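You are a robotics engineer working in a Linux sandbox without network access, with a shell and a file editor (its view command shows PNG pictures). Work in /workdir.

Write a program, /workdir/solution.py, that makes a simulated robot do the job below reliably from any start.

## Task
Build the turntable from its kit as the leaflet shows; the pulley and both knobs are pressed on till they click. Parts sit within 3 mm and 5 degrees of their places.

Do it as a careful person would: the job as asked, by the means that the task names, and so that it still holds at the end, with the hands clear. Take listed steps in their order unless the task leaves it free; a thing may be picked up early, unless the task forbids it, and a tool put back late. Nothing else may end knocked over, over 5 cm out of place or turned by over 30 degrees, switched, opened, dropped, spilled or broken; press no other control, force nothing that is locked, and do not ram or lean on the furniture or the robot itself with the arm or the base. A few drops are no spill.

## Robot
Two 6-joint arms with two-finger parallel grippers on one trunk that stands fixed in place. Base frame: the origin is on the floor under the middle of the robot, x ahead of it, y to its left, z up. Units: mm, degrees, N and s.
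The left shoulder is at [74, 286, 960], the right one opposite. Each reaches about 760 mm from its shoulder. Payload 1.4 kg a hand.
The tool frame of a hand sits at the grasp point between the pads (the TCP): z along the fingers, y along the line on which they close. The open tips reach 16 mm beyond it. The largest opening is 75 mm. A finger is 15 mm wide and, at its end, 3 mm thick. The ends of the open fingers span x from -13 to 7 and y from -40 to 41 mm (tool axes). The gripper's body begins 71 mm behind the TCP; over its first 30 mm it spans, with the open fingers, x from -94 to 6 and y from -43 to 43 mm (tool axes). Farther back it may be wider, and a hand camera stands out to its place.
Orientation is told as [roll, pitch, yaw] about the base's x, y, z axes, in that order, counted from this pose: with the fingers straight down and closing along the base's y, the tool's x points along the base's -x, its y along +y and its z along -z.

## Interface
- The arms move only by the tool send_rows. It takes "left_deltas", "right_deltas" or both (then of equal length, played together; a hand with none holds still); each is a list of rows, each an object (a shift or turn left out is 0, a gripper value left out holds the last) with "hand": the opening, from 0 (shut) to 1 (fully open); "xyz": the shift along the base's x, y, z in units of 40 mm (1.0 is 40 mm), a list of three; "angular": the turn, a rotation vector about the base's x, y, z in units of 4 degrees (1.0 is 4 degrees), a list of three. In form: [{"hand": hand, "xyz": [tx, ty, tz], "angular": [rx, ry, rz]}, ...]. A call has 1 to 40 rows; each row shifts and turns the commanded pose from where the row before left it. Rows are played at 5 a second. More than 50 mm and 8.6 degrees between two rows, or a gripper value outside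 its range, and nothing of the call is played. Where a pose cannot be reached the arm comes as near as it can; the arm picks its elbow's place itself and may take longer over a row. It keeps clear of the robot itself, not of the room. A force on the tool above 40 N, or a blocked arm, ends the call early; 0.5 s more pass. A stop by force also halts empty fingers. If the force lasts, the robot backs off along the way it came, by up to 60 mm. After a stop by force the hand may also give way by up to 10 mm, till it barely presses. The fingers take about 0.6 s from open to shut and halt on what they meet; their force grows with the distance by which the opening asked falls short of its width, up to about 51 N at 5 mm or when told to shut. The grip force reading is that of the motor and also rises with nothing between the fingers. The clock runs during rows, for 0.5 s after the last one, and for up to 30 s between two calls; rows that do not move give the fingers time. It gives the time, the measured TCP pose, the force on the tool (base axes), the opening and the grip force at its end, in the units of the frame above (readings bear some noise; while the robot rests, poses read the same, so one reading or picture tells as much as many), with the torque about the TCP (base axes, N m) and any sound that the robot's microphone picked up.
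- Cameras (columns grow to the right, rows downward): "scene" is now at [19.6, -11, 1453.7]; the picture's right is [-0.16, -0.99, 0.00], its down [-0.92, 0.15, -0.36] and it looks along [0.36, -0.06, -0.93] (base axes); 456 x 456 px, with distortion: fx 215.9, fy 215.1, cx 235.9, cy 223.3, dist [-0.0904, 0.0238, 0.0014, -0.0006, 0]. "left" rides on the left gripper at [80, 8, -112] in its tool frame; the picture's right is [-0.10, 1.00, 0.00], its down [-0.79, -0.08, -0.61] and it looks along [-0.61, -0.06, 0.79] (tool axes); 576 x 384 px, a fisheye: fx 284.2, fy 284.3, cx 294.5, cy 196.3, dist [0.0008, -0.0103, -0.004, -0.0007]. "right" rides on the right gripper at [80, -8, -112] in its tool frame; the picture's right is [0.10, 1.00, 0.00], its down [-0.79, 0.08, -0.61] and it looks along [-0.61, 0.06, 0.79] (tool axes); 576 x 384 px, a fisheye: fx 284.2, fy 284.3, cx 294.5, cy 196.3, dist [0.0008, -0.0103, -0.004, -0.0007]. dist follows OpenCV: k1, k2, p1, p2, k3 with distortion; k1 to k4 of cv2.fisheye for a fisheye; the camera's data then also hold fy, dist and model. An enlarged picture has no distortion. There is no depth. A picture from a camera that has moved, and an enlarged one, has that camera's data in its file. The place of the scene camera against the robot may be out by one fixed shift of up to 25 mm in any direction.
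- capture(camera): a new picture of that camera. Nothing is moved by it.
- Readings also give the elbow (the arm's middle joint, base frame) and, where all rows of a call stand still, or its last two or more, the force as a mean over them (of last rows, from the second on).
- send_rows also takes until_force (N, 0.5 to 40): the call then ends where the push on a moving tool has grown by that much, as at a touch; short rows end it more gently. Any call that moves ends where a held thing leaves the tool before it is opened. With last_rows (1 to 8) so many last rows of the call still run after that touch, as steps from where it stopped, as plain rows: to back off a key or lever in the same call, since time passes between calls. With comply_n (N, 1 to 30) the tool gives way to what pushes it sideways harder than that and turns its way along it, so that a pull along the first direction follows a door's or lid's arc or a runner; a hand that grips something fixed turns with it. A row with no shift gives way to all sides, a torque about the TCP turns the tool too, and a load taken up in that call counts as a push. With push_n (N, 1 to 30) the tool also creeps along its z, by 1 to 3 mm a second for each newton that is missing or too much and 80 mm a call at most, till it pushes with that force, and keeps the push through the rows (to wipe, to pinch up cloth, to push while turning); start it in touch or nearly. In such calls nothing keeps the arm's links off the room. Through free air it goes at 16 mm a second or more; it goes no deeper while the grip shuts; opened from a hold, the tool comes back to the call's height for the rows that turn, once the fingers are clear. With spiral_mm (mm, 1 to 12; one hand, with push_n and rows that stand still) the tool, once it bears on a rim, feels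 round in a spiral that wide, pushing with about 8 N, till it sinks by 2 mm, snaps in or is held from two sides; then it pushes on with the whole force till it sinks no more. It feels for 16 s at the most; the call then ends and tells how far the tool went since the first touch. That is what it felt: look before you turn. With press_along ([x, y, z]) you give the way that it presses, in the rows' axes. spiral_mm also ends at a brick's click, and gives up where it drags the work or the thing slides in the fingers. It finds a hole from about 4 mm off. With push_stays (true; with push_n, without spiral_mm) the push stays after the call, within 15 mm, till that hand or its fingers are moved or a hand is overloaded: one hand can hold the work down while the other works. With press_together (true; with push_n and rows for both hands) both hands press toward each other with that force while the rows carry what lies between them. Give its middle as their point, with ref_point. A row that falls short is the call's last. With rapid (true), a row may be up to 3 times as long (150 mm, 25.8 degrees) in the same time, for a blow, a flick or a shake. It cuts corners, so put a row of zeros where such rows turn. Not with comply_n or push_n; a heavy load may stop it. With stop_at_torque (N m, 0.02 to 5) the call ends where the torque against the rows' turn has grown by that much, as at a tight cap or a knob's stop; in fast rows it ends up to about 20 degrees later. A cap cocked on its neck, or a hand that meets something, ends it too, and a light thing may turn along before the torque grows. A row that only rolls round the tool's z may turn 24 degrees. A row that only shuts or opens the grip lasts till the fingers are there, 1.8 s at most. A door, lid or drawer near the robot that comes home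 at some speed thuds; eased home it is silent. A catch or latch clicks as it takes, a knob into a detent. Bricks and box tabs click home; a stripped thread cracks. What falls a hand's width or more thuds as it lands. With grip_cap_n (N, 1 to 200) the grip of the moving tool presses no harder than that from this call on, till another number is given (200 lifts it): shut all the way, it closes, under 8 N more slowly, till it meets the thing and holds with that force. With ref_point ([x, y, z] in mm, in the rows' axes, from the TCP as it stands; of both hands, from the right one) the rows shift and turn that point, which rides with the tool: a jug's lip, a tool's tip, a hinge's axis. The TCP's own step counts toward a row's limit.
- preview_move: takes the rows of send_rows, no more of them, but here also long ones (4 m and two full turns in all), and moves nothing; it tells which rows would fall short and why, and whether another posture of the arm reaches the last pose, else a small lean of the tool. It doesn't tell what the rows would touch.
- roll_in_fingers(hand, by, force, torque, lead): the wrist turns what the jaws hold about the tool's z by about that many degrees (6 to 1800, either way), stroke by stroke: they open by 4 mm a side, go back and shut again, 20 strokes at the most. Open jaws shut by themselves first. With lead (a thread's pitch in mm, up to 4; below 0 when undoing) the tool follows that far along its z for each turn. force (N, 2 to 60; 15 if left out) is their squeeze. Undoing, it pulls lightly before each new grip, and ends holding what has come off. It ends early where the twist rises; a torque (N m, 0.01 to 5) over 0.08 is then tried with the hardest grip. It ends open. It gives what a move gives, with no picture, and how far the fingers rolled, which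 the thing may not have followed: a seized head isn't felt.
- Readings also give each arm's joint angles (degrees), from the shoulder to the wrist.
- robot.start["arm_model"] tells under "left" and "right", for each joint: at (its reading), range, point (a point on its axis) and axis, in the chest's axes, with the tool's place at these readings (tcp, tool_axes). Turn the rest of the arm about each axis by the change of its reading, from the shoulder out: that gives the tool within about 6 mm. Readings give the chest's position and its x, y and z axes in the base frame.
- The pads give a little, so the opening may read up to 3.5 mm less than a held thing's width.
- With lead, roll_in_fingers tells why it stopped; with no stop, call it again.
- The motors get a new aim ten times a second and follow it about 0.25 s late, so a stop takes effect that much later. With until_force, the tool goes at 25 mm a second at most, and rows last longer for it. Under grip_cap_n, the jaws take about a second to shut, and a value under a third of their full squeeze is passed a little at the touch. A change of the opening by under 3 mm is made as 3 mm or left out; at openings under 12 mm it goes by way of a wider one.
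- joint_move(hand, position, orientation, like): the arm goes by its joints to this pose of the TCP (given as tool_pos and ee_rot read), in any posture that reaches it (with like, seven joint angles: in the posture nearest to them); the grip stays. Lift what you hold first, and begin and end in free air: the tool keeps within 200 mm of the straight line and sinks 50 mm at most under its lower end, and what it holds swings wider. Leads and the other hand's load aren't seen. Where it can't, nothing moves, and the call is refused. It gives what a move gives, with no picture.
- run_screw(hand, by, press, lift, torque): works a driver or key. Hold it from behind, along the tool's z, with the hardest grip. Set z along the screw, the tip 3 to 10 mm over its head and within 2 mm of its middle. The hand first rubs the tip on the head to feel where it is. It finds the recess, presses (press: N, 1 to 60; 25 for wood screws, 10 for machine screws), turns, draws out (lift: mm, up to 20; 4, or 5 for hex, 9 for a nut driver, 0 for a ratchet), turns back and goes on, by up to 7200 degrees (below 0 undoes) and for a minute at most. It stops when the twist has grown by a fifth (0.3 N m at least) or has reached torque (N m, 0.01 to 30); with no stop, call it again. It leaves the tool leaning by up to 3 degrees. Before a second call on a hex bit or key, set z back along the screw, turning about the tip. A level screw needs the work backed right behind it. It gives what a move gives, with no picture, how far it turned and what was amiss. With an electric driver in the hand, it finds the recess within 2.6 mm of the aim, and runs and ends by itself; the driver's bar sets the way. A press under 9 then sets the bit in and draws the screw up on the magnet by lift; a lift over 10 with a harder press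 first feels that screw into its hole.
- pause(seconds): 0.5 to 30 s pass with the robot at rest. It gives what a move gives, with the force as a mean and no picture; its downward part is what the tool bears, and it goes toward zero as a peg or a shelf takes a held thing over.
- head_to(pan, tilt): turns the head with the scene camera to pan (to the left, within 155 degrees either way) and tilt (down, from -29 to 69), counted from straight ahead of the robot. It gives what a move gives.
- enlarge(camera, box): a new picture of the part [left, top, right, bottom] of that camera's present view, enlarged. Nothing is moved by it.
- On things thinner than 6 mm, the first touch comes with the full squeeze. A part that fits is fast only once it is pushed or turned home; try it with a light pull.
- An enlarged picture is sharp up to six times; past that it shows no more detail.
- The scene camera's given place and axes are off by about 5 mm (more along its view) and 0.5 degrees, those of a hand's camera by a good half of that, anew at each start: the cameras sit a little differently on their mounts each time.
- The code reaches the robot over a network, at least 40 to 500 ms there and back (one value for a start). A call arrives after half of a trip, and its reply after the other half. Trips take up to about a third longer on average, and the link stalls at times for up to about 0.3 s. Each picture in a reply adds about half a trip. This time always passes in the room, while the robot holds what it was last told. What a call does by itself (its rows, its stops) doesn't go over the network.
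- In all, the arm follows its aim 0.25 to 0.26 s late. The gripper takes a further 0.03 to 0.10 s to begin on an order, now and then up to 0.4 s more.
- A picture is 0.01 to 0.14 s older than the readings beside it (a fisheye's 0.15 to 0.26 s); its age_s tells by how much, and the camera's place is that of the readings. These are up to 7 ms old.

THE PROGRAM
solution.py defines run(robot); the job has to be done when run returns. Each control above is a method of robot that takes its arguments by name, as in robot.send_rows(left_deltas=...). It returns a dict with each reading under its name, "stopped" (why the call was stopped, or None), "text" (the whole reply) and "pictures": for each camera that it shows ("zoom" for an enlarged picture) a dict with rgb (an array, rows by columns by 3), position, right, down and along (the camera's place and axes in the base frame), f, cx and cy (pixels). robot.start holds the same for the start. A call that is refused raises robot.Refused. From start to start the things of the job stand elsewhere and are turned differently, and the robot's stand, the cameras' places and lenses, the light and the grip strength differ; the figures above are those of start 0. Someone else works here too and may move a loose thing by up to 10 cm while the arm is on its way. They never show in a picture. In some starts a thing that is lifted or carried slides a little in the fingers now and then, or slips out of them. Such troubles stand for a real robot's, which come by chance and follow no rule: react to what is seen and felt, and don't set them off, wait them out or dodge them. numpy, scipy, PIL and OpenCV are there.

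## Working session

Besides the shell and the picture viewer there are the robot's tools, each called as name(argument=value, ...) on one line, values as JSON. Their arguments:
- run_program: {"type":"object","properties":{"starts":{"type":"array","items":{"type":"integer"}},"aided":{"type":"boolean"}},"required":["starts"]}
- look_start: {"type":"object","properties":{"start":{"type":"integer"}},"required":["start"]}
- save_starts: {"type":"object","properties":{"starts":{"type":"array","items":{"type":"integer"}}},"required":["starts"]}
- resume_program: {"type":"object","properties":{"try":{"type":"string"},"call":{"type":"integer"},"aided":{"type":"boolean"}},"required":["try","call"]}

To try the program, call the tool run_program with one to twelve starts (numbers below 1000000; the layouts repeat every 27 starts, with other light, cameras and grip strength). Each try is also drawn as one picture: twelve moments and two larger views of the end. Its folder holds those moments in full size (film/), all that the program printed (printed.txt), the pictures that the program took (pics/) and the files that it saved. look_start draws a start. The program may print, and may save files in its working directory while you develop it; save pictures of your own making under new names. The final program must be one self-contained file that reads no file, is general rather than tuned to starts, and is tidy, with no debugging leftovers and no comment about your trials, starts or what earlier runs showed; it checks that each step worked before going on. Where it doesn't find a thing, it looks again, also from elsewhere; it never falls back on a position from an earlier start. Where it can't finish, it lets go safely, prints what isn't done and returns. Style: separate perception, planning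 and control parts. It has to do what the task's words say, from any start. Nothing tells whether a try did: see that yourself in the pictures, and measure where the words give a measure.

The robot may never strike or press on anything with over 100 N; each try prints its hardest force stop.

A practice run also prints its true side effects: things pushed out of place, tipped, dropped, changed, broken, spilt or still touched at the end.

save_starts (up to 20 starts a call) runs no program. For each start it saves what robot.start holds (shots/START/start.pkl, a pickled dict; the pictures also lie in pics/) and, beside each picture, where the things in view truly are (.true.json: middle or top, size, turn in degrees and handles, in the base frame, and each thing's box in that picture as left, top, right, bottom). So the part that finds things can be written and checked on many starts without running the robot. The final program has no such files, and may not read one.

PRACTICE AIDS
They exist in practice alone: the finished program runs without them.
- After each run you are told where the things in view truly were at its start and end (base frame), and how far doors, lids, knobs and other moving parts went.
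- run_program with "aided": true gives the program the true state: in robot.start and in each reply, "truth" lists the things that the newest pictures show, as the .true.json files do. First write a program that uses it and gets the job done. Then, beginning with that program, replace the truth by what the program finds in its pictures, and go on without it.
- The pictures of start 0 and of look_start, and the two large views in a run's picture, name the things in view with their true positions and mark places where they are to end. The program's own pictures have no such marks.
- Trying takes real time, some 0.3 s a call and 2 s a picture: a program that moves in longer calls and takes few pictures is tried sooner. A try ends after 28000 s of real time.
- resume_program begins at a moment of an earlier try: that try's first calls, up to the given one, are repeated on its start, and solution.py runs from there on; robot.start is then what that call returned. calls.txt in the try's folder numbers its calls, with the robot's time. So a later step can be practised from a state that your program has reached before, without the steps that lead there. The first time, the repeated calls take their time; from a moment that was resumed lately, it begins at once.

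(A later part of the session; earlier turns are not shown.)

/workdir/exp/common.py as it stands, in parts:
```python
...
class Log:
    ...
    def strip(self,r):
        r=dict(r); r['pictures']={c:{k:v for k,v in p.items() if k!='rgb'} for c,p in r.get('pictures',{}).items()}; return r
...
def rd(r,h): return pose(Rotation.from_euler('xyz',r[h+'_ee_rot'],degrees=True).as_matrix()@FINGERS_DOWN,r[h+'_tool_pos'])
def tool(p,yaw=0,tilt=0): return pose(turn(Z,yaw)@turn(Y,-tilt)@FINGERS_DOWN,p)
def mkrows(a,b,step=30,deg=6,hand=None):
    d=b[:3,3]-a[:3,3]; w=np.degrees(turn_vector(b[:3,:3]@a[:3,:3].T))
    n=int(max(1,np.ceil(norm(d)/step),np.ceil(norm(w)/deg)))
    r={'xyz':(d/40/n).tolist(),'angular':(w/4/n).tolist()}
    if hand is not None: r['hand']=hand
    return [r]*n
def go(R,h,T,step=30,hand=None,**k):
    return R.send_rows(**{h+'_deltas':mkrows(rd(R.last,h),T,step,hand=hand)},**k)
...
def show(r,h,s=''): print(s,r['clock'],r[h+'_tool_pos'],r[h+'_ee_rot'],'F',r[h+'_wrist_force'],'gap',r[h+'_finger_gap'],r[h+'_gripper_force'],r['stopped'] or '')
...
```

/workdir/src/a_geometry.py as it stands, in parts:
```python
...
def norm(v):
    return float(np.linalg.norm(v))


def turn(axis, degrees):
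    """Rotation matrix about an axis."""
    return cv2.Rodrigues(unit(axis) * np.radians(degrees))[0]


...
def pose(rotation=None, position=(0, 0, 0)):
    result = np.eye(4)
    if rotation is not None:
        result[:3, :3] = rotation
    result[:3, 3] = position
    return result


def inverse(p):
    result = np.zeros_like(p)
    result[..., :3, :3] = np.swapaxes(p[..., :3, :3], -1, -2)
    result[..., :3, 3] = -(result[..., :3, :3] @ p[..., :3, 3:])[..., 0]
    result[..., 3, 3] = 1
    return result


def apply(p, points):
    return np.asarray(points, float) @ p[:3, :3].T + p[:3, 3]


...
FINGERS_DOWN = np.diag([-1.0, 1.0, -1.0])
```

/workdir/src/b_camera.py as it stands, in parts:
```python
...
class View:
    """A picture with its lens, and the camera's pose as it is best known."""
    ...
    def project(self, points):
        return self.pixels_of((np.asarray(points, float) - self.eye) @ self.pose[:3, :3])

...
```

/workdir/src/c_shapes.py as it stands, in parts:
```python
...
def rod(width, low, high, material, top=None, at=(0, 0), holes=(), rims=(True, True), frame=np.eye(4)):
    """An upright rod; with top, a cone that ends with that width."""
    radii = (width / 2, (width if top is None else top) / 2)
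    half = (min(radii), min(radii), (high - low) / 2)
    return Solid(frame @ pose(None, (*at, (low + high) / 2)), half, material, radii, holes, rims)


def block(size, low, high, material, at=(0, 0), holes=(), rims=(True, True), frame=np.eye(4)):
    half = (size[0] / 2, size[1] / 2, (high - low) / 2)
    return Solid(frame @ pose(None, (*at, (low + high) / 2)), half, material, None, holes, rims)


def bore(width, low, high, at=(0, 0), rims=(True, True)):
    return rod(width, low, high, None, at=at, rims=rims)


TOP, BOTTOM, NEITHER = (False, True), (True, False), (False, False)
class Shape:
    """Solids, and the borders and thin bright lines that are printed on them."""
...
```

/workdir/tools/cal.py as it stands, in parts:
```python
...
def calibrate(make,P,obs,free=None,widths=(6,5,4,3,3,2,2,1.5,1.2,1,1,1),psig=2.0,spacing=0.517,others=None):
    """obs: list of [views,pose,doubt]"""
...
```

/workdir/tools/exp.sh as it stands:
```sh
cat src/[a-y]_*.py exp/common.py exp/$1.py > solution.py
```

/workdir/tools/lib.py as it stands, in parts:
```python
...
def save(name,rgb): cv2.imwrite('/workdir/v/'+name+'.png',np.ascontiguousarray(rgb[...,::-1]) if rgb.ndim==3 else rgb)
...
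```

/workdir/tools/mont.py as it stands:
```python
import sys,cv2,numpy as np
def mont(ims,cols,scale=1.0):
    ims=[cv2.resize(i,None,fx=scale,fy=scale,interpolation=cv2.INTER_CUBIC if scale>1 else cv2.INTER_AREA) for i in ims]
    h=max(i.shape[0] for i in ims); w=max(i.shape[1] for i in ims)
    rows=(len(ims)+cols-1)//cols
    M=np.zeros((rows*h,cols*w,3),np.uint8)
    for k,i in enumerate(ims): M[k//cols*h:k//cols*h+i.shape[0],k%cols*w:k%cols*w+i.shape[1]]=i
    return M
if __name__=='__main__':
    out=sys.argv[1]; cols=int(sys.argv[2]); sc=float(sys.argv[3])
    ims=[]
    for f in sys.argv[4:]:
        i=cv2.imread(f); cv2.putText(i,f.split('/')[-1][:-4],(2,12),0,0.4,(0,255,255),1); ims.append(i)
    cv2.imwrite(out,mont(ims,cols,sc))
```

View /workdir/v/m.png

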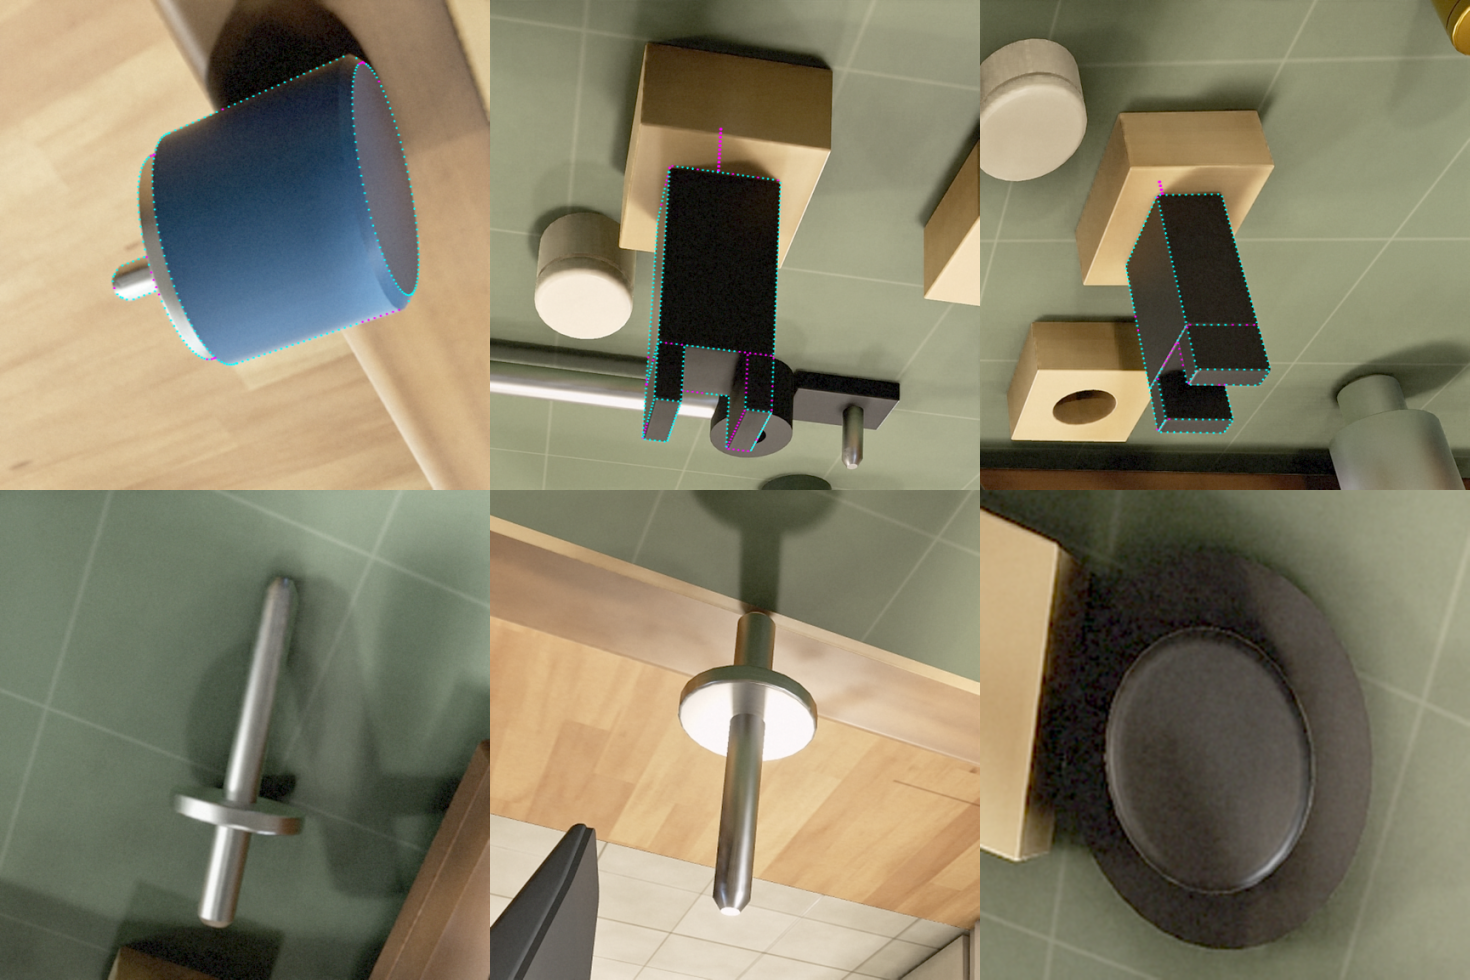

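```bash
cd /workdir; cat > src/d_kit.py <<'E'


# ============================================================================
# The kit. The world frame lies in the middle of the kit board's top, with x
# away from the robot. A part's frame lies at its foot, with z along its axis.
# ============================================================================

BOARD_HALF = np.array([190.0, 440.0])
TABLE_Z = -9.0
DECK_Z = 40.0       # the top of the plinth
SOCKET_Z = 22.0     # the floor of its holes

CENTRE_HOLE, MOTOR_HOLE, PILLAR_HOLE, REST_HOLE = (-35, -12), (-110, 85), (108, 62), (108, -20)
TONE_SHAFT, VOLUME_SHAFT, IDLER_POST = (-128, -92), (72, -92), (-107, 60)
PILLAR_HOLDER, REST_HOLDER, SPINDLE_HOLDER = (15, -200), (15, -270), (-130, -270)
TAIL_PIN = (0, 31)


def pin(width, low, high, chamfer, tip, at=(0, 0)):
    return [rod(width, low, high - chamfer, "steel", at=at, rims=BOTTOM),
            rod(width, high - chamfer, high, "steel", top=tip, at=at, rims=TOP)]


def peg(width, high, material):
    return [rod(width - 3, 0, 1.5, material, top=width, rims=BOTTOM), rod(width, 1.5, high, material, rims=TOP)]


def cap(width, seam, high, socket, material):
    """A press-on cap: a sleeve with a socket, and a lid."""
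    return [rod(width, 0, seam, material, holes=[bore(socket, 0, seam - 1, rims=BOTTOM)]),
            rod(width, seam, high - 0.4, material, rims=TOP)]


def make_board():
    x, y = BOARD_HALF - 6
    corners = [(-x, -y, 0), (x, -y, 0), (x, y, 0), (-x, y, 0)]
    grid = [((-x, k, 0), (x, k, 0)) for k in range(-400, 401, 50)]
    grid += [((k, -y, 0), (k, y, 0)) for k in range(-150, 151, 50)]
    return Shape([block(2 * BOARD_HALF, TABLE_Z, -1, "pine", rims=TOP)],
                 [(corners[k - 1], corners[k]) for k in range(4)], grid)


def make_plinth():
    holes = [bore(width, SOCKET_Z, DECK_Z, at, TOP)
             for width, at in ((23, CENTRE_HOLE), (33, MOTOR_HOLE), (17, PILLAR_HOLE))]
    holes.append(block((17, 11.2), SOCKET_Z, DECK_Z, None, REST_HOLE, rims=TOP))
    solids = [block((300, 230), 10, DECK_Z, "wood", holes=holes, rims=TOP)]
    for at in (TONE_SHAFT, VOLUME_SHAFT):
        solids += [rod(14, DECK_Z, 41.7, "steel", at=at), *pin(5.9, 41.7, 52, 2.1, 3.6, at)]
    return Shape(solids + [rod(11.9, DECK_Z, 58, "brass", at=IDLER_POST), *pin(6, 58, 76.2, 3, 3, IDLER_POST)])


BOARD = make_board()
PLINTH = make_plinth()
HOLDERS = Shape([
    block((36, 36), 0, 18, "pine", PILLAR_HOLDER, [bore(17.8, 0, 18, PILLAR_HOLDER, TOP)]),
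    block((30, 36), 0, 18, "pine", REST_HOLDER, [block((11.8, 17.8), 0, 18, None, REST_HOLDER, rims=TOP)]),
    block((36, 36), 0, 24, "pine", SPINDLE_HOLDER, [bore(9.6, 0, 24, SPINDLE_HOLDER, TOP)])])

SHAPES = {
    "bearing": Shape([*peg(22, 18, "brass"), rod(32, 18, 30, "brass", holes=[bore(8.5, 18, 30, rims=TOP)])]),
    "motor": Shape([*peg(32, 30, "blue"), rod(28.7, 30, 33.6, "steel"), *pin(5, 33.6, 46, 1.5, 3.2)]),
    "spindle": Shape([rod(7.9, 0, 21.2, "steel"), rod(27.9, 21.2, 25, "steel"), *pin(6.9, 25, 68, 3.4, 3.5)]),
    "pulley": Shape(cap(16, 13.9, 17, 5.7, "brass")),
    "knob": Shape(cap(24, 12.2, 15.8, 6.7, "cream")),
    "idler": Shape([rod(32, 0, 11, "green", holes=[bore(6.8, 0, 11)])]),
    "platter": Shape([rod(170, 0, 14, "steel", holes=[bore(151.4, 0, 14)]),
                      rod(30, 0, 14, "steel", holes=[bore(7.8, 0, 14)]),
                      *[block((66, 12), 0, 13.4, "steel", (44, 0), frame=pose(turn(Z, 90 * k))) for k in range(4)]]),
    "mat": Shape([rod(164, 0, 3, "cork", holes=[bore(8, 0, 3, rims=BOTTOM)]),
                  rod(38, 3, 15, "red", holes=[bore(8, 3, 15, rims=TOP)])]),
    "rest": Shape([block((16, 10), 0, 18, "black"), block((22, 14), 18, 56, "black"),
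                   *[block((5, 14), 56, 68, "black", (x, 0), rims=TOP) for x in (-8.5, 8.5)]]),
    "pillar": Shape([*peg(16, 18, "steel"), rod(28, 18, 52, "steel"), *pin(8, 52, 74, 3, 4.1)]),
    "tone arm": Shape([rod(24, 0, 18, "black", holes=[bore(8.7, 0, 18)]),
                       rod(9, -130, -11.5, "steel", frame=pose(turn(X, -90), (0, 0, 8.8))),
                       block((16, 30), 0, 6.5, "black", (0, 26)), *pin(6, 6.5, 24.3, 3, 3, TAIL_PIN),
                       block((17.5, 38), 10.5, 14.5, "black", (0, -149)),
                       block((13.5, 22), 0, 10.5, "red", (0, -153)),
                       block((15.5, 5), 12.5, 14.5, "black", (16.5, -154))]),
    "weight": Shape([rod(48, 0, 8, "black", holes=[bore(8, 0, 8, rims=BOTTOM)]), rod(29.8, 8, 25.4, "black")]),
    "ring": Shape([rod(26, 0, 14, "grey", holes=[bore(6.8, 0, 14)])]),
}
E
cat > exp/e4.py <<'E'
def main(R):
    G=[]
    R.head_to(pan=0,tilt=45)
    def shot(h):
        R.pause(seconds=1); v=View(R.capture(camera='scene')['pictures']['scene']); zs=[]
        for c,r in [((0,0,-90),135),((0,0,-30),65)]:
            c=apply(rd(R.last,h),c); u=v.project(c); w=r/norm(c-v.eye)*v.focal[0]; zs.append(R.enlarge(camera='scene',box=[u[0]-w,u[1]-w,u[0]+w,u[1]+w])['pictures']['zoom'])
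        G.append(dict(zooms=zs,read=R.strip(R.last),h=h))
    h='left'
    for p,yaw,tilt,roll,hand in [([420,-100,1150],-90,90,0,1),([420,-100,1150],-90,90,45,1),([420,-100,1150],-90,90,45,0),([420,-100,1150],-90,90,-45,0),([420,-100,1150],-90,90,-45,1),([420,0,1000],0,-15,0,1)]:
        T=tool(p,yaw,tilt)@pose(turn(Z,roll)); show(go(R,h,T,45,hand=hand),h); print(R.last['left_joint angles']); shot(h)
    go(R,h,tool([380,230,900]),45,hand=1); go(R,'right',tool([380,-100,900]),45)
    O=[]
    for hand in (1,0.6,0.3,0):
        R.send_rows(left_deltas=[{'hand':hand}]*2,right_deltas=[{'hand':hand}]*2)
        for h in ('left','right'):
            O.append(dict(h=h,pic=R.capture(camera=h)['pictures'][h],zoom=R.enlarge(camera=h,box=[180,100,410,330])['pictures']['zoom'],read=R.strip(R.last)))
    pickle.dump((G,O),open('grip.pkl','wb'))
    for T in (tool([400,100,900],180,0),tool([650,100,850],160,-40),tool([800,100,850],-15,40),tool([200,200,800],0,30),tool([380,-20,900],0,0)):
        r=R.preview_move(left_deltas=mkrows(rd(R.last,'left'),T)); print(r['text'][:600],list(r))
E
sh tools/exp.sh e4
```

```text
(no output)
```

run_program(starts=[0], aided=true)

```text
start 0: the program ran to its end; ended at 50 s after 58 calls; force stops 0; side effects: none; picture: runs/008_start0/film.png
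truly, at the start (base frame, mm): turntable plinth middle [415.0, -50.0, 797.0], turned -90.0 degrees; brass bearing middle [266.0, -79.0, 774.0], turned 109.0 degrees; steel spindle middle [363.0, -488.0, 793.0], turned -41.0 degrees; spoked platter middle [345.0, 250.0, 766.0], turned -90.0 degrees; cork mat middle [597.0, 272.0, 766.0], turned -176.0 degrees; record weight middle [303.0, -277.0, 772.0], turned 92.0 degrees; blue motor middle [593.0, -129.0, 782.0], turned 33.0 degrees; idler wheel middle [470.0, -474.0, 764.0], turned 28.0 degrees; arm pillar middle [358.0, -238.0, 796.0], turned 12.0 degrees; arm rest middle [450.0, -320.0, 793.0], turned -90.0 degrees; tone arm middle [536.0, -353.0, 771.0], turned 0.0 degrees; counterweight ring middle [591.0, -256.0, 766.0], turned 155.0 degrees; brass pulley middle [409.0, -369.0, 767.0], turned -46.0 degrees; cream knob middle [251.0, -184.0, 767.0], turned -123.0 degrees; cream knob middle [488.0, -344.0, 767.0], turned -62.0 degrees; turntable kit board middle [435.0, -50.0, 766.0], turned -90.0 degrees
truly, at the end (base frame, mm): turntable plinth middle [415.0, -50.0, 797.0], turned -90.0 degrees; brass bearing middle [266.0, -79.0, 774.0], turned 109.0 degrees; steel spindle middle [363.0, -488.0, 793.0], turned -41.0 degrees; spoked platter middle [345.0, 250.0, 766.0], turned -90.0 degrees; cork mat middle [597.0, 272.0, 766.0], turned -176.0 degrees; record weight middle [303.0, -277.0, 772.0], turned 92.0 degrees; blue motor middle [593.0, -129.0, 782.0], turned 33.0 degrees; idler wheel middle [470.0, -474.0, 764.0], turned 28.0 degrees; arm pillar middle [358.0, -238.0, 796.0], turned 12.0 degrees; arm rest middle [450.0, -320.0, 793.0], turned -90.0 degrees; tone arm middle [536.0, -353.0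, 771.0], turned 0.0 degrees; counterweight ring middle [591.0, -256.0, 766.0], turned 155.0 degrees; brass pulley middle [409.0, -369.0, 767.0], turned -46.0 degrees; cream knob middle [251.0, -184.0, 767.0], turned -123.0 degrees; cream knob middle [488.0, -344.0, 767.0], turned -62.0 degrees; turntable kit board middle [435.0, -50.0, 766.0], turned -90.0 degrees
 6.1 [418.9, -98.3, 1151.6] [-71.2, -89.9, -18.8] F [-1.8, 0.8, 0.0] gap 75.0 0.1 
[32.9, 18.0, 0.0, 89.2, -17.1, 32.9, 0.1]
 11.0 [420.3, -101.5, 1148.4] [90.0, -45.5, 179.7] F [0.0, -0.4, 0.7] gap 75.0 0.0 
[35.5, 13.6, 0.0, 98.6, -22.3, 35.2, -44.4]
 15.0 [420.4, -100.7, 1149.0] [90.0, -44.7, -179.8] F [0.0, 0.5, 0.1] gap 0.0 39.1 
[35.5, 13.2, 0.0, 99.0, -22.1, 35.6, -45.4]
 21.8 [418.9, -99.8, 1151.7] [-89.9, -45.3, 0.0] F [1.3, -0.9, 1.0] gap 0.0 39.2 
[30.9, 24.3, 0.0, 83.5, -17.7, 31.0, 44.6]
 25.4 [420.3, -100.0, 1150.2] [-89.9, -45.0, 0.0] F [2.3, -1.9, 0.7] gap 75.0 0.0 
[30.8, 24.6, 0.0, 83.2, -17.7, 30.9, 44.8]
 30.7 [420.9, -47.4, 1075.7] [-41.6, -14.2, -12.9] F [-0.6, -0.3, -1.0] gap 75.0 0.1 
[31.4, 50.7, 0.0, 17.9, 83.3, 55.1, 22.0]
left hand would fall short: row 26, 27, 28, 29, 30 (row 26: joint 6 at its end (1 is at the shoulder); short by 2.0 mm and 3.0 degrees; no clear posture reaches the last pose from here) ['stopped', 'text', 'left hand would fall short', 'truth', 'pictures']
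left hand would fall short: row 19, 20, 21, 22, 23, 24, 25, 26, 27 (row 19: joint 6 at its end (1 is at the shoulder); short by 9.0 mm and 5.0 degrees; no clear posture reaches the last pose from here) ['stopped', 'text', 'left hand would fall short', 'truth', 'pictures']
left hand would fall short: row 8, 9, 10, 11, 12, 13, 14, 15 (row 8: the arm can't take that pose from this posture; short by 3.0 mm and 0.0 degrees; no clear posture reaches the last pose from here) ['stopped', 'text', 'left hand would fall short', 'truth', 'pictures']
left hand would fall short: row 6, 7 (row 6: the arm would meet the robot's body; short by 7.0 mm and 1.0 degrees; no clear posture reaches the last pose from here; it does with the tool turned by [9.0, 11.0, 5.0] degrees about the base axes) ['stopped', 'text', 'left hand would fall short', 'truth', 'pictures']
left hand would fall short: row 7, 8, 9 (row 7: the arm would meet the other arm; short by 17.0 mm and 0.0 degrees; no clear posture reaches the last pose from here; it does with the tool turned by [-30.0, 0.0, 0.0] degrees about the base axes) ['stopped', 'text', 'left hand would fall short', 'truth', 'pictures']
```

```bash
cd /workdir; cat > /tmp/a.py <<'E'
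import sys; sys.path.insert(0,'tools')
from lib import *
G,O=pickle.load(open('runs/008_start0/grip.pkl','rb'))
g=lambda a:(255*(a/255)**.55).astype(np.uint8)
save('m',mont([g(x['zooms'][k]['rgb']) for k in (0,1) for x in G[1:5]],4))
def rd(r,h): return pose(Rotation.from_euler('xyz',r[h+'_ee_rot'],degrees=True).as_matrix()@FINGERS_DOWN,r[h+'_tool_pos'])
np.set_printoptions(precision=4)
for o in O[:2]: print((inverse(rd(o['read'],o['h']))@View(o['pic']).told)[:3])
print([o['read'][o['h']+'_finger_gap'] for o in O])
E
python3 /tmp/a.py
```

```text
[[  -0.095    -0.7871   -0.6094   80.3517]
 [   0.9955   -0.0746   -0.0588    7.7923]
 [   0.0008   -0.6122    0.7907 -110.7685]]
[[   0.0992   -0.7864   -0.6097   79.2412]
 [   0.9951    0.0788    0.0603   -7.749 ]
 [   0.0007   -0.6127    0.7903 -112.0646]]
[75.0, 75.0, 45.0, 45.0, 22.9, 22.9, 0.0, 0.0]
```

View /workdir/v/m.png

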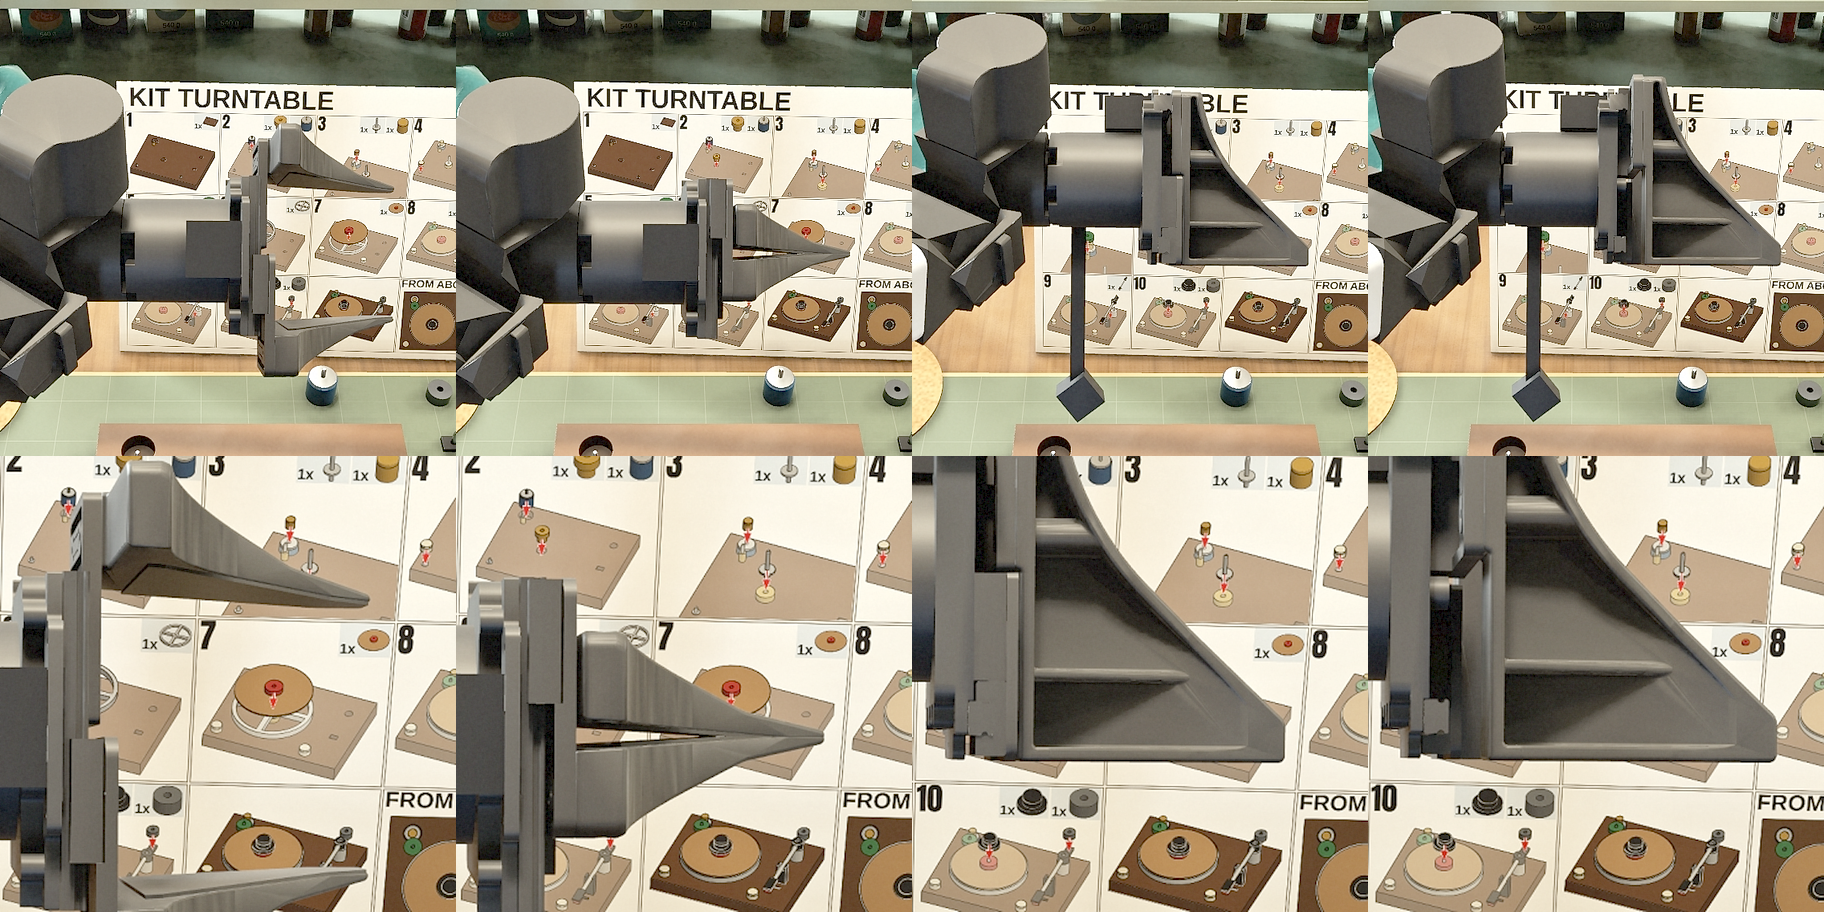

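```bash
cd /workdir && ls -la src tools exp runs && wc -l src/* tools/*.py
```

```text
exp:
total 32
drwxr-xr-x  2 agent agent 4096 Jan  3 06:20 .
drwxr-xr-x 10 agent agent 4096 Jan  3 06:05 ..
-rw-r--r--  1 agent agent 1686 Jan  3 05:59 common.py
-rw-r--r--  1 agent agent 1326 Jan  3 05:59 e1.py
-rw-r--r--  1 agent agent 1220 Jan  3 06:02 e2.py
-rw-r--r--  1 agent agent 4115 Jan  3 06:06 e3.py
-rw-r--r--  1 agent agent 1476 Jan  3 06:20 e4.py

runs:
total 80
drwxr-xr-x 20 agent agent 4096 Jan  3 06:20 .
drwxr-xr-x 10 agent agent 4096 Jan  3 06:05 ..
drwxr-xr-x  4 agent agent 4096 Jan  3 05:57 003_start0
drwxr-xr-x  3 agent agent 4096 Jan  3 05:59 004_start8
drwxr-xr-x  4 agent agent 4096 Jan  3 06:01 005_start0
drwxr-xr-x  4 agent agent 4096 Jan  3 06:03 006_start1
drwxr-xr-x  4 agent agent 4096 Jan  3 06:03 006_start10
drwxr-xr-x  4 agent agent 4096 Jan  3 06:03 006_start13
drwxr-xr-x  4 agent agent 4096 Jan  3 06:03 006_start18
drwxr-xr-x  4 agent agent 4096 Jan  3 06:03 006_start20
drwxr-xr-x  4 agent agent 4096 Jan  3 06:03 006_start21
drwxr-xr-x  4 agent agent 4096 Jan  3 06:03 006_start3
drwxr-xr-x  4 agent agent 4096 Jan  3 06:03 006_start7
drwxr-xr-x  4 agent agent 4096 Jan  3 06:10 007_start0
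drwxr-xr-x  4 agent agent 4096 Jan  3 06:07 007_start10
drwxr-xr-x  4 agent agent 4096 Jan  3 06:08 007_start13
drwxr-xr-x  4 agent agent 4096 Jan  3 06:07 007_start2
drwxr-xr-x  4 agent agent 4096 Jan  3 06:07 007_start25
drwxr-xr-x  4 agent agent 4096 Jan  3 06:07 007_start7
drwxr-xr-x  4 agent agent 4096 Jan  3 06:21 008_start0

src:
total 48
drwxr-xr-x  2 agent agent 4096 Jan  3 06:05 .
drwxr-xr-x 10 agent agent 4096 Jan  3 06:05 ..
-rw-r--r--  1 agent agent 2539 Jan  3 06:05 a_geometry.py
-rw-r--r--  1 agent agent 6902 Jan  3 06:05 b_camera.py
-rw-r--r--  1 agent agent 7933 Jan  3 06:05 c_shapes.py
-rw-r--r--  1 agent agent 4554 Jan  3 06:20 d_kit.py
-rw-r--r--  1 agent agent 9021 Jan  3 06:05 e_fit.py

tools:
total 36
drwxr-xr-x  2 agent agent 4096 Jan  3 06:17 .
drwxr-xr-x 10 agent agent 4096 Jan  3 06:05 ..
-rw-r--r--  1 agent agent 3075 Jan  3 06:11 cal.py
-rw-r--r--  1 agent agent 4301 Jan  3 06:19 cal_parts.py
-rw-r--r--  1 agent agent 1902 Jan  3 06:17 cal_plinth.py
-rw-r--r--  1 agent agent   57 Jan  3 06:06 exp.sh
-rw-r--r--  1 agent agent 1929 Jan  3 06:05 lib.py
-rw-r--r--  1 agent agent  702 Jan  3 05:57 mont.py
   98 src/a_geometry.py
  140 src/b_camera.py
  165 src/c_shapes.py
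   83 src/d_kit.py
  164 src/e_fit.py
   44 tools/cal.py
   46 tools/cal_parts.py
   21 tools/cal_plinth.py
   35 tools/lib.py
   14 tools/mont.py
  810 total
```

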